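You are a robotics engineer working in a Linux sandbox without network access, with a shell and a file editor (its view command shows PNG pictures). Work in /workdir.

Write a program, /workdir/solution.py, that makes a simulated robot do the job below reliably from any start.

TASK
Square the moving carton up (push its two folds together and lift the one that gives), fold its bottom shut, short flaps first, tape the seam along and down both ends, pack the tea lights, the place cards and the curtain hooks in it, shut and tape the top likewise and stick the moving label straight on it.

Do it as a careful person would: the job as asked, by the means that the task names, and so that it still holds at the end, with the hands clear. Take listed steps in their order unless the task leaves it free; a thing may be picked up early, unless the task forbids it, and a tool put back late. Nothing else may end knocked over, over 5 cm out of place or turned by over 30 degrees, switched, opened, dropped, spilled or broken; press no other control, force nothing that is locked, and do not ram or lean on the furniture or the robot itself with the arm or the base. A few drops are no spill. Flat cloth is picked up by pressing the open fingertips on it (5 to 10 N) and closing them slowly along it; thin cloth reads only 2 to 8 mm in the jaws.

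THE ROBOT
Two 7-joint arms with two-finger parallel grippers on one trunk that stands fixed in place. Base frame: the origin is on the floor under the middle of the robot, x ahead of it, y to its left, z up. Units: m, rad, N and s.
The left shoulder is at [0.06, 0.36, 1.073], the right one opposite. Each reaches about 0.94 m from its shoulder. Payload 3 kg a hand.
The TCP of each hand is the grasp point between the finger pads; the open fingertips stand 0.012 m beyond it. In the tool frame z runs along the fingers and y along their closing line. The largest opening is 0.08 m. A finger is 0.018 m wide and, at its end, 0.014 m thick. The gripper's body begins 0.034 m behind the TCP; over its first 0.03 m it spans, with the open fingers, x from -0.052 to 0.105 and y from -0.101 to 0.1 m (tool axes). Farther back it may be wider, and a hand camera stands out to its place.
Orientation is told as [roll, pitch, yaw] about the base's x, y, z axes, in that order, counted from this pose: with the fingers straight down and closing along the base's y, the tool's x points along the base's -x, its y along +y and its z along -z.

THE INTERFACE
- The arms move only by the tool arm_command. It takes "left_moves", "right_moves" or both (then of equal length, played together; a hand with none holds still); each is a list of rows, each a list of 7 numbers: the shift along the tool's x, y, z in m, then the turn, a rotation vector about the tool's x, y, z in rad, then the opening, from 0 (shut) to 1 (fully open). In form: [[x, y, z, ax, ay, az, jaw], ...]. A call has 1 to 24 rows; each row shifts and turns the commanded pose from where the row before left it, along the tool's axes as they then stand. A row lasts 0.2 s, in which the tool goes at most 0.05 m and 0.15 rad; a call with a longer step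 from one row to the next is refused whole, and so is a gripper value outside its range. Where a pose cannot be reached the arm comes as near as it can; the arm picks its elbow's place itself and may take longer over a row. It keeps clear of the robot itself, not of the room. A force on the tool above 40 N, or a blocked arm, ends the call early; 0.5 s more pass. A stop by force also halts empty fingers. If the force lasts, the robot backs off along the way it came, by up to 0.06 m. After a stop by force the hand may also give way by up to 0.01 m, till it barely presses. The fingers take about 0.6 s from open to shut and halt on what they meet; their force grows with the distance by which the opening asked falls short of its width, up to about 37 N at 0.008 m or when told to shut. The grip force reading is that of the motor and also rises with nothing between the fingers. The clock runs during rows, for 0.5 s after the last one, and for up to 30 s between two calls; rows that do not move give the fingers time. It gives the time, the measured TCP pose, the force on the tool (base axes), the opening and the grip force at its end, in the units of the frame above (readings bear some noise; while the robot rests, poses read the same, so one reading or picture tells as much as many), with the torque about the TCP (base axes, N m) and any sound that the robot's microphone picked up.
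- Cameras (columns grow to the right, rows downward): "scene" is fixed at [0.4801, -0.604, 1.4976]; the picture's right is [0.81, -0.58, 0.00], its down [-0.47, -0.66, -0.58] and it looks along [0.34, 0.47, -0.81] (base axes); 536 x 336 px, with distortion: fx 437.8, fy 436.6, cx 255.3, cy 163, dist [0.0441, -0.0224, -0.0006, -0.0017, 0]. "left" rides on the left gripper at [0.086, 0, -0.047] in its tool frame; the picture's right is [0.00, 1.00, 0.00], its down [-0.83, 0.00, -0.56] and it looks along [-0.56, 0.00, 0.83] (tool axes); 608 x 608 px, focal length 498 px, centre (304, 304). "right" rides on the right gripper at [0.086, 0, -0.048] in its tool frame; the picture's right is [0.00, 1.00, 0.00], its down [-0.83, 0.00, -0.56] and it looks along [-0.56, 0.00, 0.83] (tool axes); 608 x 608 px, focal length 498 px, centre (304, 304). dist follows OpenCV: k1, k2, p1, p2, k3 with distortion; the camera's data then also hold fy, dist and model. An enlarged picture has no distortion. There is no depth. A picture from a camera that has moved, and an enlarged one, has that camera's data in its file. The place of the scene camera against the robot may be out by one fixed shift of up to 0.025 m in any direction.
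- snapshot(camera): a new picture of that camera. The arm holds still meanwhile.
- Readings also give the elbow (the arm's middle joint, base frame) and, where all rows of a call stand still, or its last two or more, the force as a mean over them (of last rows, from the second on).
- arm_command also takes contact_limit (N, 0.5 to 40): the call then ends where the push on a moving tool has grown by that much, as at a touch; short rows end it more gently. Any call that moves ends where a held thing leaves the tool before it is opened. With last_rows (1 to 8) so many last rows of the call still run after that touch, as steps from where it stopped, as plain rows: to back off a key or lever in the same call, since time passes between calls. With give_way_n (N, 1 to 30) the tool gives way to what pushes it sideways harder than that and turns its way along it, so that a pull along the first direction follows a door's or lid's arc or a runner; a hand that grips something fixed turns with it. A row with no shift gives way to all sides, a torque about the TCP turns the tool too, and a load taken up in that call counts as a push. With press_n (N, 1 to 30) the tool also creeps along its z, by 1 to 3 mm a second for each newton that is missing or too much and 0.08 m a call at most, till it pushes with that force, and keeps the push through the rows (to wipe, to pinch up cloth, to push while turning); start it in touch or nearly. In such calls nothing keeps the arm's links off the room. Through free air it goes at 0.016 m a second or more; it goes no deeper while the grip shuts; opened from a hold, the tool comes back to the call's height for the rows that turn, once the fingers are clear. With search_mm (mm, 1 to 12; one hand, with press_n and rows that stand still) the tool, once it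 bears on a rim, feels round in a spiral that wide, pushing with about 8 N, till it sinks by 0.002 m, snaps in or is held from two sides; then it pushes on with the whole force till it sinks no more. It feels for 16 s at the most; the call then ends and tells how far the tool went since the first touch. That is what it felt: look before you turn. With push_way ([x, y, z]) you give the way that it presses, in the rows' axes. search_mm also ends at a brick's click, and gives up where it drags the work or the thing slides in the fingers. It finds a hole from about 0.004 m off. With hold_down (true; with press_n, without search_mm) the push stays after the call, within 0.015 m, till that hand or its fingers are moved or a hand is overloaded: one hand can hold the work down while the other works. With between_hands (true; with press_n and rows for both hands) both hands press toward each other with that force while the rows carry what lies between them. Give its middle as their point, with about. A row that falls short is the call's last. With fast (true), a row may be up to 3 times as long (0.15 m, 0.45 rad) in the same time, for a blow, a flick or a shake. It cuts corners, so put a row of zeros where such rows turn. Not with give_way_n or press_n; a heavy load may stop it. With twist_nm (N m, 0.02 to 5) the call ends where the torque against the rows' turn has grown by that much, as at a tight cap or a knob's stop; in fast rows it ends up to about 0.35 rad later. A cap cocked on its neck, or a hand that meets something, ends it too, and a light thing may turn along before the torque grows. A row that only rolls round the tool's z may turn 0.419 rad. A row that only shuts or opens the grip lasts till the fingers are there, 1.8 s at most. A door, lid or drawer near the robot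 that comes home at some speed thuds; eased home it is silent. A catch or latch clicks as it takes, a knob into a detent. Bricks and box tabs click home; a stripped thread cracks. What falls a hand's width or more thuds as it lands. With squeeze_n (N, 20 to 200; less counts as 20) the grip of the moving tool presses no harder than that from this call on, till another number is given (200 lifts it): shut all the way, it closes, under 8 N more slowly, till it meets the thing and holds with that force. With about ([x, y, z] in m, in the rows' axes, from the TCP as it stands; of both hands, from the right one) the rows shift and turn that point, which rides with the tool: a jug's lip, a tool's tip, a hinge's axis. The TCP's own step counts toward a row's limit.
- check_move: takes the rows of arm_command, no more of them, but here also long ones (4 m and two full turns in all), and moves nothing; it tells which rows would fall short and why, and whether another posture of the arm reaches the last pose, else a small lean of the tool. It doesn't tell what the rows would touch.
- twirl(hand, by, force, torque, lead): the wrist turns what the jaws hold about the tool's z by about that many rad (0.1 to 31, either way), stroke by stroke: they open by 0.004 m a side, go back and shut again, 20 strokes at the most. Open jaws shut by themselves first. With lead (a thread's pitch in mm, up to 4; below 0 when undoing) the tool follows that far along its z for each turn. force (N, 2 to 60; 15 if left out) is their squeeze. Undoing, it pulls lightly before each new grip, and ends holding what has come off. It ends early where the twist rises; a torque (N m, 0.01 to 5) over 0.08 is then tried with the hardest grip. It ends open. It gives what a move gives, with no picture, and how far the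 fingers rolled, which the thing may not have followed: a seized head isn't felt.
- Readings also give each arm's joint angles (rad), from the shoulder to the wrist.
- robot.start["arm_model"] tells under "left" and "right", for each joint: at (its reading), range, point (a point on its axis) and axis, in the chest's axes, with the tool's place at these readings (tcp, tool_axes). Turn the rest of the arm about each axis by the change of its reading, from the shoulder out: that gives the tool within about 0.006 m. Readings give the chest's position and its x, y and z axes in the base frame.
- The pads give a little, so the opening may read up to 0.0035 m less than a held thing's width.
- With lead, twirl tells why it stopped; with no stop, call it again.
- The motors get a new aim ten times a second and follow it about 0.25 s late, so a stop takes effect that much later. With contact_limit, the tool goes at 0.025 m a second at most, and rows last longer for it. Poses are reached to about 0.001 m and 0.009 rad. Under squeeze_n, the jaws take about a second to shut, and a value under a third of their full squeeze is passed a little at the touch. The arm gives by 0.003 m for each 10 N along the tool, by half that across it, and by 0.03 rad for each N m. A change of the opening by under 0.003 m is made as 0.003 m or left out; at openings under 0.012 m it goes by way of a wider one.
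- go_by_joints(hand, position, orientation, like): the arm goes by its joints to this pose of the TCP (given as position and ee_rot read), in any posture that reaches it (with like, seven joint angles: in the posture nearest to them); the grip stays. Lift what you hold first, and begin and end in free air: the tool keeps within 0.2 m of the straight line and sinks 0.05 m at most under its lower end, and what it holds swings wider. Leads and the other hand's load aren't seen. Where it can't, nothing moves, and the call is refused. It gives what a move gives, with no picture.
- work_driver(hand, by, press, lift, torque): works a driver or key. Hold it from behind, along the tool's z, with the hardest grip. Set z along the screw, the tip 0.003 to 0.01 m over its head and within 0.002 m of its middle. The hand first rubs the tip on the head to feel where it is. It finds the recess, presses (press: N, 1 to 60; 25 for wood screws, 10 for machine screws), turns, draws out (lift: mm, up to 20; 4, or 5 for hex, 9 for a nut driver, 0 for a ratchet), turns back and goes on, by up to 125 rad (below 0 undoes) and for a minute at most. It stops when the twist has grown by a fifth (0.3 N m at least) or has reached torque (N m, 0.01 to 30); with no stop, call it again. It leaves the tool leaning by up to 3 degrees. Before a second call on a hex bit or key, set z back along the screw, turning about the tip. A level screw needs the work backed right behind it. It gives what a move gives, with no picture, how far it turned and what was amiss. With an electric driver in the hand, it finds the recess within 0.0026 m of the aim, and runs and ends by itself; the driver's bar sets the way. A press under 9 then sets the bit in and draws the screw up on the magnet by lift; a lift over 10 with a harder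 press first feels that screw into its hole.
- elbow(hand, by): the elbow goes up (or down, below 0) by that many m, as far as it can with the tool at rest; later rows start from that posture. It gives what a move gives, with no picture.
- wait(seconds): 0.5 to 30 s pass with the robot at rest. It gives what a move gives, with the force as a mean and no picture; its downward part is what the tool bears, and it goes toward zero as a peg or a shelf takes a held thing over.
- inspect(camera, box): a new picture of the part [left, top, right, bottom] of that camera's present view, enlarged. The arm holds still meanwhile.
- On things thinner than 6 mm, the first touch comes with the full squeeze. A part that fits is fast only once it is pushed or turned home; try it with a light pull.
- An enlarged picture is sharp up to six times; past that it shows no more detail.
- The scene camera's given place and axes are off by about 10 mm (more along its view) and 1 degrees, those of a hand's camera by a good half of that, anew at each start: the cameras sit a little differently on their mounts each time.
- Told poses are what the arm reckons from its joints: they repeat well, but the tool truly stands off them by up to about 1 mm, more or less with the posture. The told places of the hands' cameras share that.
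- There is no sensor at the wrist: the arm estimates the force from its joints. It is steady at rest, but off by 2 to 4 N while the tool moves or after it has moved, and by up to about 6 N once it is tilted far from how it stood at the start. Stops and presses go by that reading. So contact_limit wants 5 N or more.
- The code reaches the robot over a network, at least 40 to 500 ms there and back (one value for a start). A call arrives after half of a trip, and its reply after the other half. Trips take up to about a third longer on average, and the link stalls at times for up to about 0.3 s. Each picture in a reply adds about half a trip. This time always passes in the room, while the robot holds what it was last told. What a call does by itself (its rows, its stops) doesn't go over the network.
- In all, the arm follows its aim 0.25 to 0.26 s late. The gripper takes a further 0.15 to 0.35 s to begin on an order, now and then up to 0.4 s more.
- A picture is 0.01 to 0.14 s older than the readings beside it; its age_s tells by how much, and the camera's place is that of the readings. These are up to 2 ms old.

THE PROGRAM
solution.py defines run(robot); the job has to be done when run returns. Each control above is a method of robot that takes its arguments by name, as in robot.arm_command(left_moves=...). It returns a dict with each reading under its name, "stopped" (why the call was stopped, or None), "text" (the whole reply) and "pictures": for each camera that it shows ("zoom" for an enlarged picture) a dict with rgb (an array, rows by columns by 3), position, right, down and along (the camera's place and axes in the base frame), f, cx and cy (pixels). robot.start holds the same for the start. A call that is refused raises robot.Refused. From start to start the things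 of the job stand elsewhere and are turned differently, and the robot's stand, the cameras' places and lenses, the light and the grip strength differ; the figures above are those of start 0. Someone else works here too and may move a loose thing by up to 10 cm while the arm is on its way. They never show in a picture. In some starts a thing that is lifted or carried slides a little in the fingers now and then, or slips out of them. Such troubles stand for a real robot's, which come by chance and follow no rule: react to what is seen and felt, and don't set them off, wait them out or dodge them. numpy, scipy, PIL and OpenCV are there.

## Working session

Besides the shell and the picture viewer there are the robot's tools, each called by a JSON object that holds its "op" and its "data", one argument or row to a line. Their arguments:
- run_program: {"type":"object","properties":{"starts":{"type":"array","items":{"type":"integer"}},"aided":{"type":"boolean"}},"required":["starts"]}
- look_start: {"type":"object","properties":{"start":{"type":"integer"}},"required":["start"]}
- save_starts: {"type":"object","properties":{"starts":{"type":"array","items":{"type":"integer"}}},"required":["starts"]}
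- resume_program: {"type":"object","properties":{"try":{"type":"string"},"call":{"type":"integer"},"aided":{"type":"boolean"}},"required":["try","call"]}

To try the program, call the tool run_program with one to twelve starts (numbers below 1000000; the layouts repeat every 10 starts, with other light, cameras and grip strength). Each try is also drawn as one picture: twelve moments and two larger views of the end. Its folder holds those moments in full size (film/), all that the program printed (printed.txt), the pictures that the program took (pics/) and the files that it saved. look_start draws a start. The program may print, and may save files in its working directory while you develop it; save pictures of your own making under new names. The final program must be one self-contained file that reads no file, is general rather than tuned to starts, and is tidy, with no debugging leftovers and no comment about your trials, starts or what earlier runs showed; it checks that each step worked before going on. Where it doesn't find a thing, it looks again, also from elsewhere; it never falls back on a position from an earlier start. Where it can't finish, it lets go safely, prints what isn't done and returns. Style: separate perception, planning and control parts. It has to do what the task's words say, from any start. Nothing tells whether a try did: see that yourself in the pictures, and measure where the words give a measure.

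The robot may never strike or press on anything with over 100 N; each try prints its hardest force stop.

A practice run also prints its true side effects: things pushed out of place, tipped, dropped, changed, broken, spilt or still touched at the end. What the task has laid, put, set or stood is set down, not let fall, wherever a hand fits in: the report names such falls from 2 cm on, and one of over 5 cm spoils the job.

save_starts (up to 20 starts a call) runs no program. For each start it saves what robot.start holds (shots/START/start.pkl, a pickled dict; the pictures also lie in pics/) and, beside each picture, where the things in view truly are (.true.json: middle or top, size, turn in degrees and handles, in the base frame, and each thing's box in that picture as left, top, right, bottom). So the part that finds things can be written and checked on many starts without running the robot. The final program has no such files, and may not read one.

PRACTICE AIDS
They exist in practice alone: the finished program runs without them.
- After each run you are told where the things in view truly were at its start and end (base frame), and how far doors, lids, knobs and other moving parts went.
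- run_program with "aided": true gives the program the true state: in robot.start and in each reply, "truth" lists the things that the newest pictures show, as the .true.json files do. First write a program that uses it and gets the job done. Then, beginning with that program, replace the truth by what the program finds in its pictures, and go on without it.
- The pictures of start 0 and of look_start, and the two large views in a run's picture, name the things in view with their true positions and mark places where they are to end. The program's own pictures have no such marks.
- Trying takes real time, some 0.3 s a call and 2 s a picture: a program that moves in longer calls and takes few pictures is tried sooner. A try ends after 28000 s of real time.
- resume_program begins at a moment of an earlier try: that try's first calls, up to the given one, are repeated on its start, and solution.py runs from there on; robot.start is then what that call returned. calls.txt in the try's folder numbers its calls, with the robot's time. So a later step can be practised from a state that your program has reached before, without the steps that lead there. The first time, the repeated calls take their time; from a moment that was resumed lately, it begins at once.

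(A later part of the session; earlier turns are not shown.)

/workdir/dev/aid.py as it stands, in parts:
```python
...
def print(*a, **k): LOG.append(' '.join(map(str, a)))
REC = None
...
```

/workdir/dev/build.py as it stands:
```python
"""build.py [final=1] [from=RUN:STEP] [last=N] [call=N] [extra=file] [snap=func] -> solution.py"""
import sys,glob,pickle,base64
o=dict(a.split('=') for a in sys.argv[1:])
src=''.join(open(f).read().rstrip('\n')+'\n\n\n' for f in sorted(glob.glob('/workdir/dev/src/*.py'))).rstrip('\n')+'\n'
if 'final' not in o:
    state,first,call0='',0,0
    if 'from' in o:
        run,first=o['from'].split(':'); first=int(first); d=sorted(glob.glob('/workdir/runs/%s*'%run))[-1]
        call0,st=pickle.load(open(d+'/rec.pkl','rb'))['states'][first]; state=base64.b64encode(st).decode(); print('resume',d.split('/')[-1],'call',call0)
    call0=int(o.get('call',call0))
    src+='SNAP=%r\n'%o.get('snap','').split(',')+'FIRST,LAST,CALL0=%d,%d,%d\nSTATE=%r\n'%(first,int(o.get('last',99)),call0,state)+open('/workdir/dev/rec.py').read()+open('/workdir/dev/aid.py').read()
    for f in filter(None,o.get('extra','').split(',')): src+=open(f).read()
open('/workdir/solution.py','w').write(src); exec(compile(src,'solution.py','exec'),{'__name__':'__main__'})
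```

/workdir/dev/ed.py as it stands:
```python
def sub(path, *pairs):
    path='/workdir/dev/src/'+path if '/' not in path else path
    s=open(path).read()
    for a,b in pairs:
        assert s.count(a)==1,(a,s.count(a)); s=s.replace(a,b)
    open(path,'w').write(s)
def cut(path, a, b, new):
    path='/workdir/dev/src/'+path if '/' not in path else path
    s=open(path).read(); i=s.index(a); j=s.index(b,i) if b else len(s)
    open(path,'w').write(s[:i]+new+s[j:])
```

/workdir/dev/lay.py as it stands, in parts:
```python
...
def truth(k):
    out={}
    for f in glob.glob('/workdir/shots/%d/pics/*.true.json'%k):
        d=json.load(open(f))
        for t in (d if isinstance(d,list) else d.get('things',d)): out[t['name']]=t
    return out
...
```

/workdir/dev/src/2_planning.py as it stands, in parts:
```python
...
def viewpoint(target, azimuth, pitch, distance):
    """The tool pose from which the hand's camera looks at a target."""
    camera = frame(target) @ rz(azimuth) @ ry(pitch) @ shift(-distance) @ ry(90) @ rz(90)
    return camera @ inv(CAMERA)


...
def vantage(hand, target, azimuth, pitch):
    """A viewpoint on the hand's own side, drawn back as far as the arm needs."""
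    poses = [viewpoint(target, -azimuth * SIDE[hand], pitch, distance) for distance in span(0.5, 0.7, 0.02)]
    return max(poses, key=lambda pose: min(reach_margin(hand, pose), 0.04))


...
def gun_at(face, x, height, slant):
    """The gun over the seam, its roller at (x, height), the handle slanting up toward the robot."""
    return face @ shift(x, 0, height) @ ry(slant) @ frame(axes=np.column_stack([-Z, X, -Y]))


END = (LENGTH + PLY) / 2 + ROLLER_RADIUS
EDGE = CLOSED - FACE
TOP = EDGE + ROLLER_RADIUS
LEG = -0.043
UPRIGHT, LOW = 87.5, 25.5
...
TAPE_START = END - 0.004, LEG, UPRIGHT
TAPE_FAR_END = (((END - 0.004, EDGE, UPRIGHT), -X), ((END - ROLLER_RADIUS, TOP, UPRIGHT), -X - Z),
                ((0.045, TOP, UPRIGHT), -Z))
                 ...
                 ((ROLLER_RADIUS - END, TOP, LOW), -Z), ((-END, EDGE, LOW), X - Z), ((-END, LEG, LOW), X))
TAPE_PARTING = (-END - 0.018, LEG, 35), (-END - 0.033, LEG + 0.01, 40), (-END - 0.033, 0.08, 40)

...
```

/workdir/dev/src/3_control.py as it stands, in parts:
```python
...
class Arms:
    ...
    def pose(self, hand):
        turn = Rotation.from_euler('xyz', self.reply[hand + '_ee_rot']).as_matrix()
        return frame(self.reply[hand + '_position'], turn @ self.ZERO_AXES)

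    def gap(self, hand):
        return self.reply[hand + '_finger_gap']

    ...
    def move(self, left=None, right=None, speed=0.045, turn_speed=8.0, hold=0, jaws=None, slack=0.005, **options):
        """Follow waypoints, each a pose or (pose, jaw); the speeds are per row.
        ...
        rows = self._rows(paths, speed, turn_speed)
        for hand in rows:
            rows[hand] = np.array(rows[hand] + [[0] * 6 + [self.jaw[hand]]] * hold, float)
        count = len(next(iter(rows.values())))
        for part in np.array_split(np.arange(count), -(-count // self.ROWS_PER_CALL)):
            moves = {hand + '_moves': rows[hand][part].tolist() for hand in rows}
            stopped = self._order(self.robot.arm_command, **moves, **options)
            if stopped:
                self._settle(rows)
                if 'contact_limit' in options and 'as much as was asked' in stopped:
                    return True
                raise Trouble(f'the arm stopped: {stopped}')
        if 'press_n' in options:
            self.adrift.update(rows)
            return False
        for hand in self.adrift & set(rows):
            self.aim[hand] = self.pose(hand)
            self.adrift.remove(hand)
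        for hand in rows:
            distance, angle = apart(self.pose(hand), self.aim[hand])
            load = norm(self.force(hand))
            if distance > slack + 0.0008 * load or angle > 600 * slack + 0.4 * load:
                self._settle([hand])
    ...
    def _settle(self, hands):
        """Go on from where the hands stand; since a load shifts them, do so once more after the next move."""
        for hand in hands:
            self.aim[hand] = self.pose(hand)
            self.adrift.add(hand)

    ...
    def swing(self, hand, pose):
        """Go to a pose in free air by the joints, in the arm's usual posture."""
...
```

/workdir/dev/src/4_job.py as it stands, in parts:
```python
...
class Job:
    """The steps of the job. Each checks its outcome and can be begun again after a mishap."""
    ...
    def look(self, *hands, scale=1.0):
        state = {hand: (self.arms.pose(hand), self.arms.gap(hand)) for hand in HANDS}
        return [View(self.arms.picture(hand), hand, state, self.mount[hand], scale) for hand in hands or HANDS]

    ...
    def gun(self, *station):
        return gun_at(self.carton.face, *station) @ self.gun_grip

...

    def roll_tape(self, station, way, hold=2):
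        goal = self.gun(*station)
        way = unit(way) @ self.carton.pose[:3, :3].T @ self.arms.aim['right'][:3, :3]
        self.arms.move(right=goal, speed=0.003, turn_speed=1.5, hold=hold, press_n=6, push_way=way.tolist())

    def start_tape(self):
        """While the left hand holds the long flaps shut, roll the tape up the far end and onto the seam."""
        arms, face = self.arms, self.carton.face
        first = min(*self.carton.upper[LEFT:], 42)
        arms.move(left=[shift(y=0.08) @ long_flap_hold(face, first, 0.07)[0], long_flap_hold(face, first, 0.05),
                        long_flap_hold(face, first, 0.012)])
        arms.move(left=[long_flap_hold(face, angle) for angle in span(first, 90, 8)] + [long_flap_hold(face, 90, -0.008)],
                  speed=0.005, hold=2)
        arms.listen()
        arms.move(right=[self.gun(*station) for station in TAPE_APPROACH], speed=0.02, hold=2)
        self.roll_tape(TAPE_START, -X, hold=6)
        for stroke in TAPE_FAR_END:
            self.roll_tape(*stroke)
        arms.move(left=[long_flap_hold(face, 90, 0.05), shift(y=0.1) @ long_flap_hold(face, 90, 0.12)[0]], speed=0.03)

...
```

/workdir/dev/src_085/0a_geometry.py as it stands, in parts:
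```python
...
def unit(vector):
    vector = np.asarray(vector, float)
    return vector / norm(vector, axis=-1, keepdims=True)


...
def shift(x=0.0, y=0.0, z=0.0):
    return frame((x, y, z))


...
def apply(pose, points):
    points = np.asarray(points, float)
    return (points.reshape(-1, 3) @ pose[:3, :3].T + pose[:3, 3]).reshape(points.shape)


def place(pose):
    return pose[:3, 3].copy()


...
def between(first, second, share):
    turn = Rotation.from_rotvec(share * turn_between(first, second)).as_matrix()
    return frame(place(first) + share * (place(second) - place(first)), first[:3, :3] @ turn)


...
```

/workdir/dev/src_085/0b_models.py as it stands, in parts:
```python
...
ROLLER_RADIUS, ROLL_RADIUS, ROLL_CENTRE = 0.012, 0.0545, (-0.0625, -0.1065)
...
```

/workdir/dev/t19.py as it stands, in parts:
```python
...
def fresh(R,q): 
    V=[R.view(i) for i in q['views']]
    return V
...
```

{"op": "resume_program", "data": {
  "try": "085_start79",
  "call": 145,
  "aided": true
}}

```text
start 79: the program ran to its end; ended at 825 s after 165 calls; force stops 0; side effects: tape gun is still touched; picture: runs/086_start79/film.png
truly, at the start (base frame, m): moving carton middle [0.725, -0.131, 0.742], turned -89.0 degrees; tea lights middle [0.657, 0.054, 0.77], turned -5.0 degrees; moving carton inside top [0.68, -0.131, 0.823], turned -89.0 degrees; place cards middle [0.631, 0.172, 0.764], turned -91.0 degrees; curtain hooks middle [0.716, 0.172, 0.766], turned -82.0 degrees; moving label middle [0.848, 0.129, 0.824], turned -87.0 degrees; moving carton back bottom flap middle [0.637, -0.292, 0.751], turned to 0.0 degrees (shut 90.0, open 0.0); moving carton right bottom flap middle [0.641, -0.322, 0.745], turned to -0.0 degrees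 (shut 90.0, open 0.0); moving carton back wall middle [0.728, -0.29, 0.751], turned to 178.0 degrees (shut 90.0, open 0.0); moving carton right wall middle [0.728, -0.321, 0.745], turned to 2.0 degrees (shut 90.0, open 0.0); moving carton front bottom flap middle [0.633, -0.132, 0.742], turned to 0.0 degrees (shut 90.0, open 0.0); moving carton back top flap middle [0.819, -0.289, 0.751], turned to 0.0 degrees (shut 90.0, open 0.0); moving carton left bottom flap middle [0.637, -0.102, 0.748], turned to 0.0 degrees (shut 90.0, open 0.0); moving carton left wall middle [0.724, -0.1, 0.748], turned to 2.0 degrees (shut 90.0, open 0.0); red tape gun middle [0.77, -0.477, 0.769], turned 13.0 degrees; moving carton front top flap middle [0.816, -0.129, 0.742], turned to 0.0 degrees (shut 90.0, open 0.0)
truly, at the end (base frame, m): moving carton middle [0.662, -0.14, 0.871], turned 176.0 degrees; tea lights middle [0.657, 0.054, 0.77], turned -5.0 degrees; moving carton inside top [0.656, -0.222, 0.916], turned 176.0 degrees; place cards middle [0.631, 0.172, 0.764], turned -91.0 degrees; red tape gun middle [0.775, -0.254, 1.038], turned 150.0 degrees; moving carton left bottom flap middle [0.729, -0.229, 0.918], turned to 89.8 degrees (shut 90.0, open 0.0); moving carton left wall middle [0.77, -0.231, 0.871], turned to 91.8 degrees (shut 90.0, open 0.0); moving carton back bottom flap middle [0.658, -0.263, 0.922], turned to 90.0 degrees (shut 90.0, open 0.0); moving carton front bottom flap middle [0.659, -0.181, 0.922], turned to 90.1 degrees (shut 90.0, open 0.0); moving carton back wall middle [0.655, -0.304, 0.871], turned to 88.2 degrees (shut 90.0, open 0.0); moving carton right bottom flap middle [0.588, -0.215, 0.918], turned to 89.8 degrees (shut 90.0, open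 0.0); moving carton back top flap middle [0.655, -0.303, 0.78], turned to 1.2 degrees (shut 90.0, open 0.0); moving carton right wall middle [0.547, -0.214, 0.871], turned to 91.8 degrees (shut 90.0, open 0.0); moving carton front top flap middle [0.662, -0.141, 0.78], turned to 0.9 degrees (shut 90.0, open 0.0); carton leaflet middle [1.074, -0.222, 0.873], turned -88.0 degrees; moving carton right top flap middle [0.547, -0.213, 0.784], turned to -0.0 degrees (shut 90.0, open 0.0)
truly, parts that move: moving carton back bottom flap turns from 90 (shut) to 0 (open) degrees: 0 at the start, -4.5 to 90.3 on the way, 90 at the end; moving carton right bottom flap turns from 90 (shut) to 0 (open) degrees: -0 at the start, -0 to 97 on the way, 89.8 at the end; moving carton back wall turns from 90 (shut) to 0 (open) degrees: 178 at the start, 45 to 178 on the way, 88.2 at the end; moving carton right wall turns from 90 (shut) to 0 (open) degrees: 2 at the start, 2 to 135 on the way, 91.8 at the end; moving carton front bottom flap turns from 90 (shut) to 0 (open) degrees: 0 at the start, -0.1 to 90.3 on the way, 90.1 at the end; moving carton back top flap turns from 90 (shut) to 0 (open) degrees: 0 at the start, -0.2 to 4.3 on the way, 1.2 at the end; moving carton left bottom flap turns from 90 (shut) to 0 (open) degrees: 0 at the start, 0 to 97.9 on the way, 89.8 at the end; moving carton left wall turns from 90 (shut) to 0 (open) degrees: 2 at the start, 2 to 135 on the way, 91.8 at the end
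FAILED | Could not tape the bottom: the carton cannot be seen | Could not tape the bottom: the carton cannot be seen | CRASH Trouble('the robot refused: it found no way there; nothing moved') [('finale', 2121)
```

```bash
cd /workdir; cat runs/086_start79/log.txt | cut -c1-220; tail -30 runs/086_start79/calls.txt | cut -c1-200
```

```text
== 8 tape the bottom (call 145, 401 s)
  tape gun p0 r0.12 s0.70 moved (0 -0 0.1) err (1 7 1.8)
   #151 take:1512  gap 0.0218 
  held gun p1 s0.58 [ 0.  -1.2 -0.3] 0.0 true [ 0.  -2.7 -1.1] -0.2
  carton p2 s0.49 (0.659 -0.225 0.871|-5) moved (1 -1 -1.3) c92 [86 86 50 50] err (2 -1 -1.2) c+0 [-2, -2, -2, 0] tilt 90
   #161 start_tape:1731  r F[ 0  0 -6] e[1 0 0] 
   #162 start_tape:1733  l F[ 1  1 11] e[ 0 -1  8] r F[ 0  0 -5] e[1 0 1] 
   #163 start_tape:1736  l F[ 1  1 11] e[ 0 -1  8] r F[ 0  0 -6] e[1 1 0] 
   #164 roll_tape:1725  l F[ 0  1 11] e[ 0 -1  8] r F[ 2 -1 -5] e[-7  1  1] 
   #165 roll_tape:1725  l F[ 0  0 10] e[ 0 -1  8] r F[ 2 -1 -4] e[-13   2   2] rip
   #166 roll_tape:1725  l F[-1  0 11] e[ 0 -1  8] r F[-2  0 -3] e[-20   2  -6] rip
   #168 roll_tape:1725  l F[ 0  0 10] e[ 0 -1  7] r F[2 0 3] e[-21   3  -6] rip
   #169 start_tape:1740  r F[2 0 4] e[-20   3  -6] 
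  carton p3 s0.49 (0.659 -0.222 0.871|-5) moved (0 3 0.3) c91 [90 90 90 90] err (4 1 0.1) c-1 [0, 0, 0, 0] tilt 90
   #172 finish_tape:1745  r F[1 0 3] e[-21   3  -6] 
   #173 finish_tape:1746  l F[-3  1 14] e[ 0 -1  8] r F[ 1 -1  3] e[-21   3  -6] 
   #174 roll_tape:1725  l F[-2  0 14] e[ 0 -1  8] r F[2 0 3] e[-20   2  -7] rip
   #176 roll_tape:1725  l F[-2  0 14] e[ 0 -1  8] r F[0 0 4] e[-20   2  -8] rip
   #178 roll_tape:1725  l F[-2  0 14] e[ 0 -1  8] r F[0 0 2] e[-17   3 -11] rip
   #180 roll_tape:1725  l F[-2  0 14] e[ 0 -1  8] r F[ 0  1 -5] e[-16   3 -21] r LIM4 q[-0.5 -0.5 0.4 3.  1.8 1.6 -0.5] rip
   #181 roll_tape:1725  l F[-2  0 14] e[ 0 -1  8] r F[-1  1 -5] e[-10   2 -28] r LIM4 q[-0.5 -0.5 0.5 3.  1.8 1.6 -0.6] 
   #182 roll_tape:1725  l F[ 0  0 13] e[1 0 8] r F[-5  0 -3] e[  1   2 -28] r LIM4 q[-0.5 -0.2 0.5 3.  1.8 1.5 -0.7] rip
   #183 finish_tape:1749  l F[ 0  0 13] e[1 0 8] r LIM4 q[-0.4 -0.8 0.3 2.9 1.7 1.6 0.1] snap
  carton p4 s0.27 NOTSEEN err (3 0 0.1) c-1 [0, 0, 0, 0] tilt 90
  carton p5 s0.25 NOTSEEN err (3 0 0.1) c-1 [0, 0, 0, 0] tilt 90
  carton p6 s0.32 NOTSEEN err (3 0 0.1) c-1 [0, 0, 0, 0] tilt 90
Could not tape the bottom: the carton cannot be seen
   #194 recover:1460  r LIM4 q[-0.4 -0.8 0.3 2.9 1.7 1.6 0.1] 
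   #197 set_down:1524  r F[ 0 -2  1] e[3 1 3] 
   #198 let_go:1516  r F[ 0 -2  0] e[3 1 3] 
  carton p7,8 s0.47 (0.659 -0.221 0.871|-3) moved (0 1 1.4) c91 [90 90 90 90] err (3 1 1.5) c-1 [0, 0, 0, 0] tilt 90
  tape gun p9 r0.12 s0.70 moved (2 7 1.8) err (1 8 1.6)
   #209 take:1512  gap 0.0218 
  held gun p10 s0.55 [-0.  -1.2  0.6] 0.1 true [ 0.  -2.8 -0.2] -0.1
  carton p11 s0.41 (0.658 -0.221 0.871|-5) moved (-2 -0 -2.0) c93 [90 90 90 90] err (1 1 -0.4) c+1 [0, 0, 0, 0] tilt 90
   #219 start_tape:1731  r F[ 0 -1 -4] e[1 0 1] 
   #220 start_tape:1733  l F[ 0  1 12] e[ 0 -1  8] r F[ 0 -2 -4] e[1 0 1] 
   #221 start_tape:1736  l F[ 1  0 12] e[ 0 -1  8] r F[-1  0 -6] e[1 0 0] 
   #222 roll_tape:1725  l F[ 0  1 12] e[ 0 -1  8] r F[ 2 -1 -4] e[-4  0  1] 
   #223 roll_tape:1725  l F[ 0  0 12] e[ 0 -1  8] r F[ 2 -1 -4] e[-11   1   2] rip
   #224 roll_tape:1725  l F[ 0  0 12] e[ 0 -1  8] r F[ 1 -1 -4] e[-17   2  -5] rip
   #226 roll_tape:1725  l F[ 0  0 12] e[ 0 -1  8] r F[1 1 1] e[-18   3  -6] rip
   #227 start_tape:1740  r F[1 0 2] e[-18   3  -6] 
  carton p12 s0.44 (0.658 -0.221 0.871|-5) moved (-0 -0 0.0) c93 [90 90 90 90] err (1 2 -0.4) c+1 [0, 0, 0, 0] tilt 90
   #230 finish_tape:1745  r F[0 0 3] e[-18   3  -6] 
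   #231 finish_tape:1746  l F[-3  0 12] e[-1 -1  8] r F[0 0 3] e[-18   2  -6] 
   #232 roll_tape:1725  l F[-3 -1 12] e[-1 -1  8] r F[0 0 1] e[-17   2  -6] rip
   #234 roll_tape:1725  l F[-3  0 12] e[-1 -1  8] r F[ 1 -1  2] e[-17   2  -8] rip
   #236 roll_tape:1725  l F[-1 -2 12] e[ 0 -1  8] r F[0 1 2] e[-14   3 -11] rip
   #238 roll_tape:1725  l F[-3  0 13] e[ 0 -1  8] r F[ 0  0 -4] e[-13   3 -19] r LIM4 q[-0.5 -0.5 0.4 3.  1.8 1.6 -0.5] rip
   #239 roll_tape:1725  l F[-2 -1 12] e[ 0 -1  8] r F[ 0  0 -5] e[ -6   3 -26] r LIM4 q[-0.5 -0.5 0.5 3.  1.8 1.6 -0.6] 
   #240 roll_tape:1725  l F[ 0 -4 12] e[ 1 -1  8] r F[-6 -1 -2] e[  4   2 -25] r LIM4 q[-0.4 -0.2 0.4 3.  1.8 1.5 -0.7] rip
   #241 finish_tape:1749  l F[ 0 -3 12] e[ 1 -1  8] r LIM4 q[-0.4 -0.8 0.3 3.  1.7 1.5 0.1] snap
  carton p13 s0.27 NOTSEEN err (-0 1 -1.4) c+1 [0, 0, 0, 0] tilt 90
  carton p14 s0.27 NOTSEEN err (-0 1 -1.4) c+1 [0, 0, 0, 0] tilt 90
  carton p15 s0.33 NOTSEEN err (-0 1 -1.4) c+1 [0, 0, 0, 0] tilt 90
Could not tape the bottom: the carton cannot be seen
   #252 recover:1460  r LIM4 q[-0.4 -0.8 0.3 3.  1.7 1.5 0.1] 
  carton p16,17 s0.47 (0.660 -0.220 0.871|-3) moved (2 1 1.9) c91 [90 90 90 90] err (2 2 0.5) c-1 [0, 0, 0, 0] tilt 90
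  tape gun p18 r0.12 s0.69 moved (1 6 1.6) err (1 6 1.2)
   #267 take:1512  gap 0.0218 
  held gun p19 s0.55 [-0. -1. -1.] -0.0 true [-0.  -3.1 -2.2] -0.4
  carton p20 s0.41 (0.658 -0.221 0.871|-5) moved (-1 -1 -1.8) c93 [90 90 90 90] err (1 1 -1.3) c+2 [0, 0, 0, 0] tilt 90
   #277 start_tape:1731  r F[ 0  0 -4] e[1 0 0] 
   #278 start_tape:1733  l F[-2 -2 11] e[0 0 8] r F[ 0  0 -4] e[0 0 0] 
   #279 start_tape:1736  l F[-2 -1 11] e[0 0 8] r F[ 0  0 -5] e[0 0 0] 
   #280 roll_tape:1725  l F[-3 -1 10] e[0 0 8] r F[ 4  0 -5] e[-6  0  1] rip
   #281 roll_tape:1725  l F[-2 -1 11] e[0 0 8] r F[ 2 -2 -4] e[-13   1   1] rip
   #282 roll_tape:1725  l F[-2 -1 11] e[0 0 8] r F[ 0 -1 -3] e[-19   2  -5] 
   #284 roll_tape:1725  l F[-2 -1 11] e[0 0 8] r F[1 1 2] e[-20   2  -5] rip
   #285 start_tape:1740  r F[0 0 3] e[-20   3  -6] 
  carton p21 s0.44 (0.658 -0.221 0.871|-5) moved (-0 -0 0.1) c93 [90 90 90 90] err (2 1 -0.2) c+1 [0, 0, 0, 0] tilt 90
   #288 finish_tape:1745  r F[-1  0  1] e[-20   3  -6] 
   #289 finish_tape:1746  l F[-3  1 14] e[ 0 -1  8] r F[-1 -1  0] e[-20   3  -6] 
   #290 roll_tape:1725  l F[-2  0 14] e[ 0 -1  8] r F[0 0 4] e[-20   3  -6] rip
   #292 roll_tape:1725  l F[-2  1 14] e[ 0 -1  8] r F[ 1 -1  4] e[-19   3  -8] rip
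   #294 roll_tape:1725  l F[-2  0 14] e[ 0 -1  8] r F[-1  0  2] e[-17   3 -10] rip
   #296 roll_tape:1725  l F[-2  0 14] e[ 0 -1  8] r F[-1 -1 -3] e[-15   3 -20] r LIM4 q[-0.5 -0.5 0.4 3.  1.8 1.6 -0.5] rip
   #297 roll_tape:1725  l F[-3  1 15] e[ 0 -1  8] r F[-1 -1 -4] e[ -9   2 -27] r LIM4 q[-0.5 -0.5 0.4 3.  1.8 1.6 -0.6] 
   #298 roll_tape:1725  l F[ 0 -2 14] e[ 1 -1  8] r F[-4 -1 -4] e[  4   2 -26] r LIM4 q[-0.1 -0.2 0.1 3.  1.7 1.4 -0.7] rip
   #299 finish_tape:1749  l F[ 0 -1 14] e[ 1 -1  8] r LIM4 q[-0.1 -0.7 0.1 2.9 1.6 1.4 0.1] snap
  carton p22 s0.39 (0.659 -0.221 0.871|-5) moved (1 0 -0.1) c93 [90 90 90 90] err (0 1 -1.3) c+2 [0, 0, 0, 0] tilt 90
  tape p23 r0.01 s0.68 moved (-6 -1 1.1) 
   !! #309 the robot refused: it found no way there; nothing moved ['_order:1248', 'swing:1350', 'finale:2121'] [ 0.7 -0.   0.   1.7  0.   1.2 -0.3] [-0.4  1.1  1.2  0.9 -1.   1.6 -2.2]
CRASH Trouble('the robot refused: it found no way there; nothing moved') [('finale', 2121), ('swing', 1350), ('_order', 1248)]
280 741.5 s arm_command
281 745.8 s arm_command
282 748.0 s arm_command
283 751.3 s arm_command
284 754.5 s arm_command
285 757.4 s arm_command
286 759.9 s go_by_joints
287 760.1 s snapshot
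288 763.4 s arm_command
289 765.6 s arm_command
290 770.1 s arm_command
291 774.7 s arm_command
292 779.2 s arm_command
293 784.5 s arm_command
294 789.8 s arm_command
295 793.2 s arm_command
296 796.3 s arm_command
297 798.8 s arm_command
298 803.1 s arm_command
299 807.3 s arm_command
300 808.8 s arm_command
301 811.0 s go_by_joints
302 811.3 s snapshot
303 812.3 s snapshot
304 815.2 s arm_command
305 816.5 s wait
306 819.0 s go_by_joints
307 819.3 s snapshot
308 824.0 s go_by_joints
309 824.2 s snapshot
```

```bash
cd /workdir; export OMP_NUM_THREADS=1 OPENBLAS_NUM_THREADS=1; cat dev/show.py; ls runs/086_start79/pics | head -40
```

```text
import sys,glob,os
from PIL import Image, ImageDraw
# usage: show.py size cols run item... ; item = picture number (hand pictures are turned upright), fN = film frame, 'all'
size,cols=int(sys.argv[1]),int(sys.argv[2]); run=sorted(glob.glob('/workdir/runs/%s*'%(sys.argv[3] if sys.argv[3]!='last' else '')))[-1]
fs=[]
for it in sys.argv[4:]:
    crop=None
    if ':' in it: it,c=it.split(':'); crop=[int(x) for x in c.split(',')]
    if it=='all': g=[f for f in sorted(glob.glob(run+'/pics/*.png')) if not os.path.basename(f).startswith('000')]
    elif it in('left','right','scene','zoom'): g=[f for f in sorted(glob.glob(run+'/pics/*_%s.png'%it)) if not os.path.basename(f).startswith('000')]
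    elif it[0]=='f': g=glob.glob(run+'/film/%02d_*.png'%int(it[1:]))
    elif it[0]=='-': g=[sorted(glob.glob(run+'/pics/*.png'))[int(it)]]
    else: g=sorted(glob.glob(run+'/pics/%03d_*.png'%int(it)))
    fs+=[(f,crop) for f in g]
ims=[]
for f,crop in fs:
    im=Image.open(f).convert('RGB')
    if im.width==im.height: im=im.rotate(180)
    if crop: im=im.crop(crop)
    im=im.resize((size,int(size*im.height/im.width)),Image.LANCZOS); ImageDraw.Draw(im).text((3,3),os.path.basename(f)[:-4],fill=(0,255,255)); ims.append(im)
rows=[ims[i:i+cols] for i in range(0,len(ims),cols)]
W=Image.new('RGB',(size*min(cols,len(ims)),sum(max(i.height for i in r) for r in rows))); y=0
for r in rows:
    for k,im in enumerate(r): W.paste(im,(k*size,y))
    y+=max(i.height for i in r)
W.save('/workdir/v/a.png'); print(run,W.size)
183_right.json
183_right.png
194_left.json
194_left.png
196_left.json
196_left.png
208_left.json
208_left.png
225_left.json
225_left.png
227_left.json
227_left.png
229_left.json
229_left.png
242_left.json
242_left.png
243_right.json
243_right.png
246_right.json
246_right.png
257_left.json
257_left.png
259_left.json
259_left.png
271_left.json
271_left.png
287_left.json
287_left.png
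290_left.json
290_left.png
292_left.json
292_left.png
304_left.json
304_left.png
305_right.json
305_right.png
308_right.json
308_right.png
319_left.json
319_left.png
```

```bash
cd /workdir; export OMP_NUM_THREADS=1 OPENBLAS_NUM_THREADS=1; python3 dev/show.py 500 3 086 208 225 227 229 242 243
```

```text
/workdir/runs/086_start79 (1500, 1000)
```

View /workdir/v/a.png

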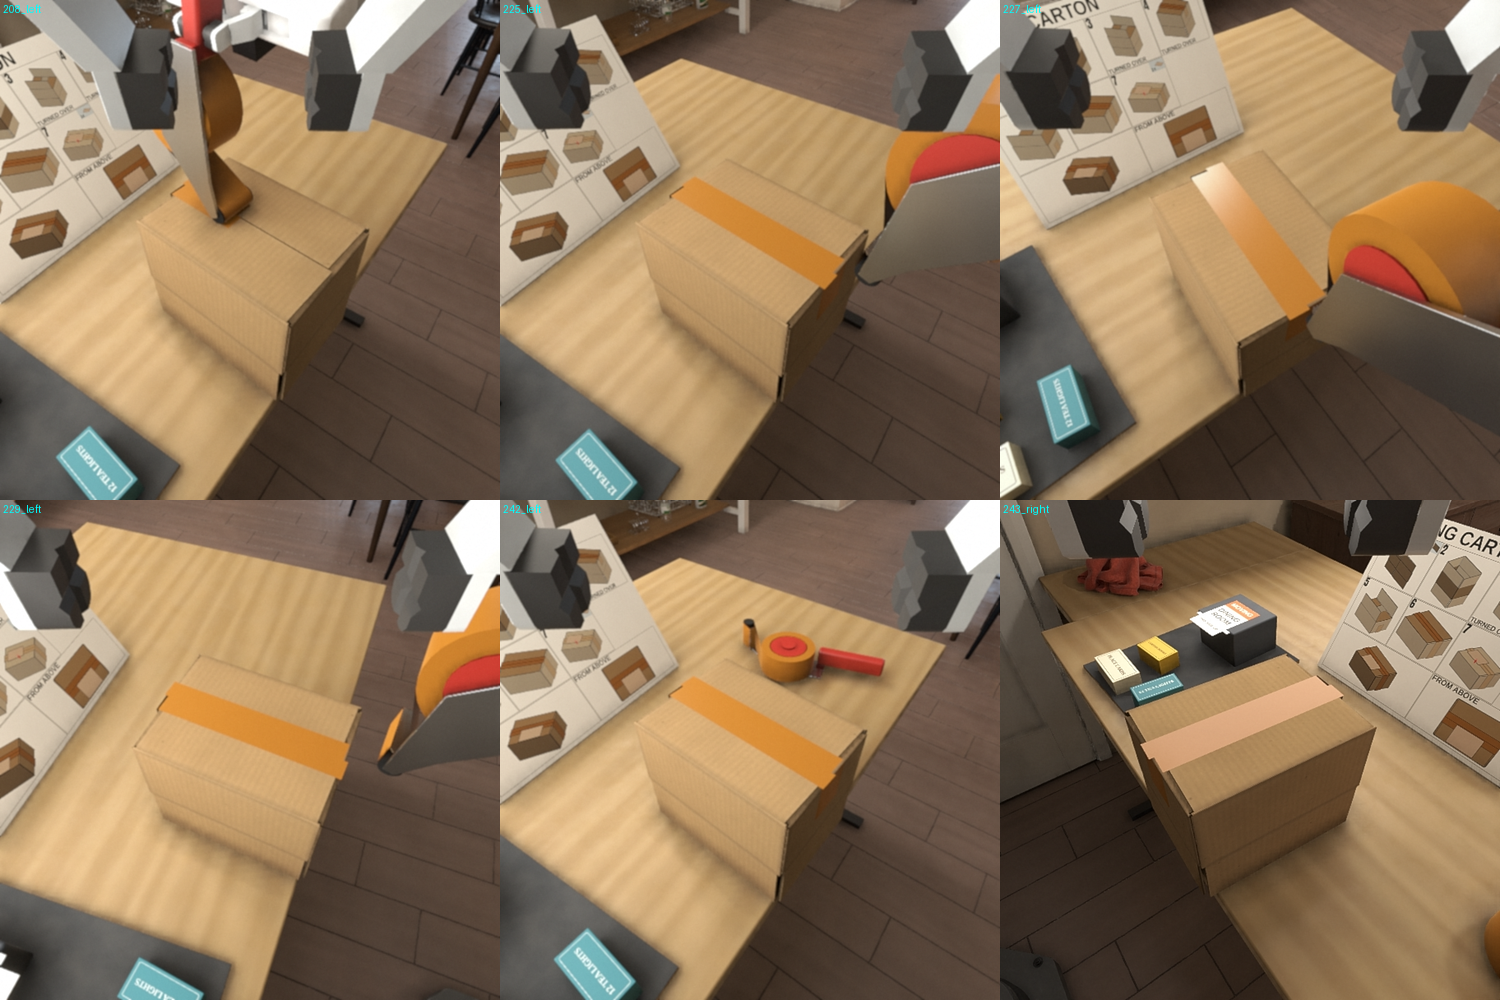

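```bash
cd /workdir; export OMP_NUM_THREADS=1 OPENBLAS_NUM_THREADS=1; python3 dev/show.py 500 3 086 208:150,180,330,360 225:320,260,480,420 227:290,320,450,480 242:320,260,480,420 243:130,250,290,410 -1
```

```text
/workdir/runs/086_start79 (1500, 1000)
```

View /workdir/v/a.png

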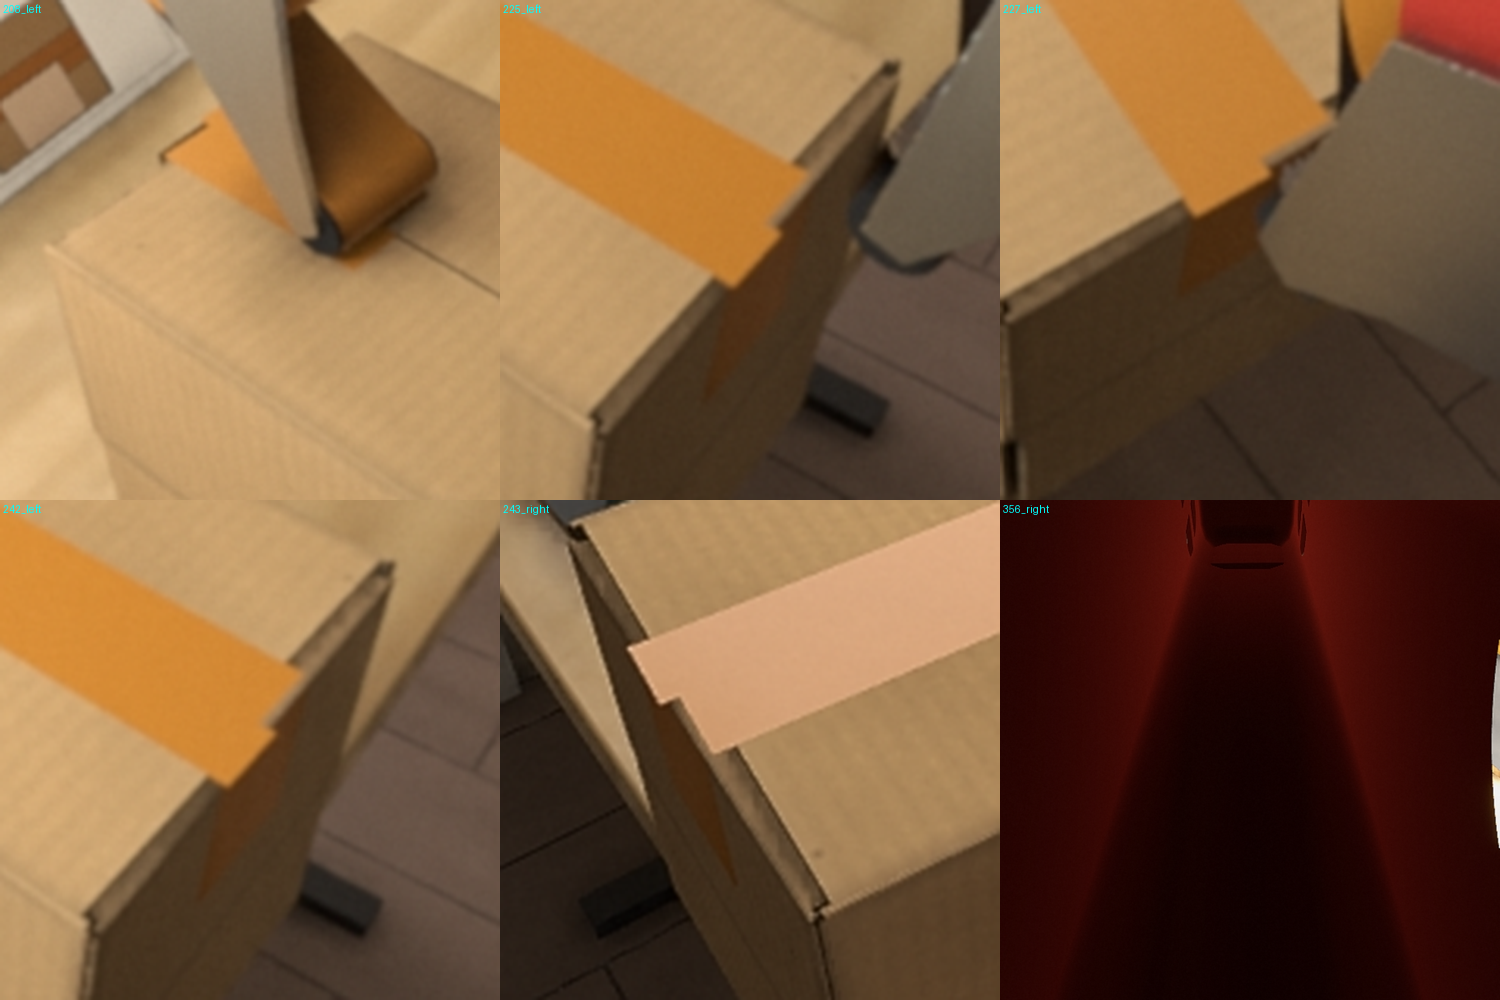

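```bash
cd /workdir; export OMP_NUM_THREADS=1 OPENBLAS_NUM_THREADS=1; cat > dev/gunlog.py <<'EOF'
_roll = Job.roll_tape
def gun_line(self):
    REC.snapshot(camera='scene'); face = self.carton.face; G = inv(face) @ self.arms.pose('right') @ inv(self.gun_grip)
    line = '     roller est (%.0f %.0f %.0f) slant %.1f gap %.4f' % (*(place(G) * 1000), np.degrees(np.arctan2(-G[2, 1], G[0, 1])), self.arms.gap('right'))
    if REC.fresh.get('red tape gun') == REC.calls:
        t = REC.truth['red tape gun']; h, c = apply(inv(face), t['handles'][0]), apply(inv(face), t['centre'])
        def mk(p): return gun_at(np.eye(4), p[0], p[1], p[2] * 100)
        p = least_squares(lambda p: np.r_[(apply(mk(p), (-0.039, -0.238, 0)) - h)[[0, 2]], (apply(mk(p), (-0.054, -0.143, 0)) - c)[[0, 2]]], [0, 0, 0.6]).x
        line += ' true (%.0f %.0f) slant %.1f' % (p[0] * 1000, p[1] * 1000, p[2] * 100)
    t = REC.truth['moving carton']; print(line, 'carton', np.round(t['centre'], 3), t['yaw'])
def roll(self, *a, **k):
    r = _roll(self, *a, **k); gun_line(self); return r
Job.roll_tape = roll
EOF
cat > dev/fin.py <<'EOF'
def finale(job):
    C = job.carton; a = job.arms
    with suppress(Trouble):
        a.swing('right', viewpoint(apply(C.face, (-0.112, 0, -0.03)), 25, 30, 0.3)); job.look('right')
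    for az, pitch in ((150, 55), (135, 55), (120, 55), (110, 50)):
        with suppress(Trouble):
            a.swing('right', viewpoint(apply(C.face, (0.112, 0, -0.03)), az, pitch, 0.25)); job.look('right'); break
    with suppress(Trouble):
        a.swing('right', vantage('right', place(job.work) + 0.14 * Z, 55, 47))
EOF
python3 - <<'EOF'
exec(open('dev/ed.py').read())
cut('4_job.py','    def roll_tape(','    def start_tape','''    def roll_tape(self, station, way, push, hold=2):
        """Roll the gun to a station, pressing it one way, along which it keeps its present depth."""
        arms, goal = self.arms, self.gun(*station)
        way = self.carton.pose[:3, :3] @ unit(way)
        goal = shift(*way * ((place(arms.aim['right']) - place(goal)) @ way)) @ goal
        arms.move(right=goal, speed=0.003, turn_speed=1.5, hold=hold, press_n=push,
                  push_way=(way @ arms.aim['right'][:3, :3]).tolist())

''')
sub('4_job.py',("self.roll_tape(TAPE_START, -X, hold=6)","self.roll_tape(TAPE_START, -X, 6, hold=6)"))
sub('3_control.py',("""            self.adrift.update(rows)
            return False""","""            self._settle(rows)
            return False"""))
EOF
grep -n "def cut" -A8 dev/ed.py; grep -n "def roll_tape" -A22 dev/src/4_job.py
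```

```text
7:def cut(path, a, b, new):
8-    path='/workdir/dev/src/'+path if '/' not in path else path
9-    s=open(path).read(); i=s.index(a); j=s.index(b,i) if b else len(s)
10-    open(path,'w').write(s[:i]+new+s[j:])
358:    def roll_tape(self, station, way, push, hold=2):
359-        """Roll the gun to a station, pressing it one way, along which it keeps its present depth."""
360-        arms, goal = self.arms, self.gun(*station)
361-        way = self.carton.pose[:3, :3] @ unit(way)
362-        goal = shift(*way * ((place(arms.aim['right']) - place(goal)) @ way)) @ goal
363-        arms.move(right=goal, speed=0.003, turn_speed=1.5, hold=hold, press_n=push,
364-                  push_way=(way @ arms.aim['right'][:3, :3]).tolist())
365-
366-    def start_tape(self):
367-        """While the left hand holds the long flaps shut, roll the tape up the far end and onto the seam."""
368-        arms, face = self.arms, self.carton.face
369-        first = min(*self.carton.upper[LEFT:], 42)
370-        arms.move(left=[shift(y=0.08) @ long_flap_hold(face, first, 0.07)[0], long_flap_hold(face, first, 0.05),
371-                        long_flap_hold(face, first, 0.012)])
372-        arms.move(left=[long_flap_hold(face, angle) for angle in span(first, 90, 8)] + [long_flap_hold(face, 90, -0.008)],
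373-                  speed=0.005, hold=2)
374-        arms.listen()
375-        arms.move(right=[self.gun(*station) for station in TAPE_APPROACH], speed=0.02, hold=2)
376-        self.roll_tape(TAPE_START, -X, 6, hold=6)
377-        for stroke in TAPE_FAR_END:
378-            self.roll_tape(*stroke)
379-        arms.move(left=[long_flap_hold(face, 90, 0.05), shift(y=0.1) @ long_flap_hold(face, 90, 0.12)[0]], speed=0.03)
380-
```

```bash
cd /workdir; export OMP_NUM_THREADS=1 OPENBLAS_NUM_THREADS=1; python3 - <<'EOF'
exec(open('dev/ed.py').read())
cut('4_job.py','    def roll_tape(','    def start_tape','''    def roll_tape(self, station, way, push, hold=2):
        """Roll the gun to a station, pressing it one way, along which it keeps its present depth."""
        start, goal = self.arms.aim['right'] @ inv(self.gun_grip), gun_at(self.carton.face, *station)
        way = self.carton.pose[:3, :3] @ unit(way)
        goal = shift(*way * ((place(start) - place(goal)) @ way)) @ goal
        path = [between(start, goal, share) @ self.gun_grip for share in (0.25, 0.5, 0.75, 1)]
        self.arms.move(right=path, speed=0.004, turn_speed=2, hold=hold, press_n=push,
                       push_way=(way @ path[1][:3, :3]).tolist())

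''')
cut('2_planning.py','TAPE_FAR_END =','TAPE_PARTING','''TAPE_FAR_END = (((END, EDGE, UPRIGHT), -X, 6), ((END - ROLLER_RADIUS, TOP, UPRIGHT), -X - Z, 5),
                ((0.045, TOP, UPRIGHT), -Z, 3))
TAPE_NEAR_END = (((0.02, TOP, 80), -Z, 3), ((-0.02, TOP, 60), -Z, 3), ((-0.07, TOP, 35), -Z, 3),
                 ((ROLLER_RADIUS - END, TOP, LOW), -Z, 3), ((-END, EDGE, LOW), X - Z, 5), ((-END, LEG, LOW), X, 6))
''')
EOF
python3 dev/build.py from=085_start79:8 last=10 extra=dev/fin.py,dev/gunlog.py
```

```text
resume 085_start79 call 145
```

{"op": "resume_program", "data": {
  "try": "085_start79",
  "call": 145,
  "aided": true
}}

```text
start 79: the program ran to its end; ended at 956 s after 261 calls; force stops 0; side effects: none; picture: runs/087_start79/film.png
truly, at the start (base frame, m): moving carton middle [0.725, -0.131, 0.742], turned -89.0 degrees; tea lights middle [0.657, 0.054, 0.77], turned -5.0 degrees; moving carton inside top [0.68, -0.131, 0.823], turned -89.0 degrees; place cards middle [0.631, 0.172, 0.764], turned -91.0 degrees; curtain hooks middle [0.716, 0.172, 0.766], turned -82.0 degrees; moving label middle [0.848, 0.129, 0.824], turned -87.0 degrees; moving carton back bottom flap middle [0.637, -0.292, 0.751], turned to 0.0 degrees (shut 90.0, open 0.0); moving carton right bottom flap middle [0.641, -0.322, 0.745], turned to -0.0 degrees (shut 90.0, open 0.0); moving carton back wall middle [0.728, -0.29, 0.751], turned to 178.0 degrees (shut 90.0, open 0.0); moving carton right wall middle [0.728, -0.321, 0.745], turned to 2.0 degrees (shut 90.0, open 0.0); moving carton front bottom flap middle [0.633, -0.132, 0.742], turned to 0.0 degrees (shut 90.0, open 0.0); moving carton back top flap middle [0.819, -0.289,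 0.751], turned to 0.0 degrees (shut 90.0, open 0.0); moving carton left bottom flap middle [0.637, -0.102, 0.748], turned to 0.0 degrees (shut 90.0, open 0.0); moving carton left wall middle [0.724, -0.1, 0.748], turned to 2.0 degrees (shut 90.0, open 0.0); red tape gun middle [0.77, -0.477, 0.769], turned 13.0 degrees; moving carton front top flap middle [0.816, -0.129, 0.742], turned to 0.0 degrees (shut 90.0, open 0.0)
truly, at the end (base frame, m): moving carton middle [0.669, -0.13, 0.871], turned -179.0 degrees; tea lights middle [0.657, 0.054, 0.77], turned -5.0 degrees; moving carton inside top [0.67, -0.211, 0.916], turned -179.0 degrees; place cards middle [0.631, 0.172, 0.764], turned -91.0 degrees; moving label middle [0.848, 0.129, 0.824], turned -87.0 degrees; moving carton front bottom flap middle [0.669, -0.17, 0.922], turned to 90.0 degrees (shut 90.0, open 0.0); moving carton right bottom flap middle [0.601, -0.211, 0.918], turned to 89.7 degrees (shut 90.0, open 0.0); moving carton back bottom flap middle [0.676, -0.252, 0.922], turned to 89.8 degrees (shut 90.0, open 0.0); moving carton left bottom flap middle [0.744, -0.212, 0.918], turned to 89.7 degrees (shut 90.0, open 0.0); red tape gun middle [0.759, -0.585, 0.769], turned 20.0 degrees; moving carton right wall middle [0.561, -0.213, 0.871], turned to 91.8 degrees (shut 90.0, open 0.0); moving carton left wall middle [0.784, -0.21, 0.871], turned to 91.8 degrees (shut 90.0, open 0.0); moving carton back wall middle [0.676, -0.293, 0.871], turned to 88.2 degrees (shut 90.0, open 0.0); moving carton front top flap middle [0.669, -0.131, 0.78], turned to 1.6 degrees (shut 90.0, open 0.0); moving carton right top flap middle [0.561, -0.213, 0.784], turned to -0.0 degrees (shut 90.0, open 0.0);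 moving carton back top flap middle [0.676, -0.292, 0.78], turned to 1.2 degrees (shut 90.0, open 0.0)
truly, parts that move: moving carton back bottom flap turns from 90 (shut) to 0 (open) degrees: 0 at the start, 0 to 90.3 on the way, 89.8 at the end; moving carton right bottom flap turns from 90 (shut) to 0 (open) degrees: -0 at the start, -0 to 90 on the way, 89.7 at the end; moving carton back wall turns from 90 (shut) to 0 (open) degrees: 178 at the start, 88.1 to 178 on the way, 88.2 at the end; moving carton right wall turns from 90 (shut) to 0 (open) degrees: 2 at the start, 2 to 91.9 on the way, 91.8 at the end; moving carton front bottom flap turns from 90 (shut) to 0 (open) degrees: 0 at the start, 0 to 90.3 on the way, 90 at the end; moving carton back top flap turns from 90 (shut) to 0 (open) degrees: 0 at the start, 0 to 1.9 on the way, 1.2 at the end; moving carton left bottom flap turns from 90 (shut) to 0 (open) degrees: 0 at the start, 0 to 90 on the way, 89.7 at the end; moving carton left wall turns from 90 (shut) to 0 (open) degrees: 2 at the start, 2 to 91.9 on the way, 91.8 at the end
FAILED | Could not tape the bottom: the carton cannot be seen | Could not tape the bottom: the carton cannot be seen | Could not tape the bottom: the carton cannot be seen | Could not tape the bottom: the tape did not part
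```

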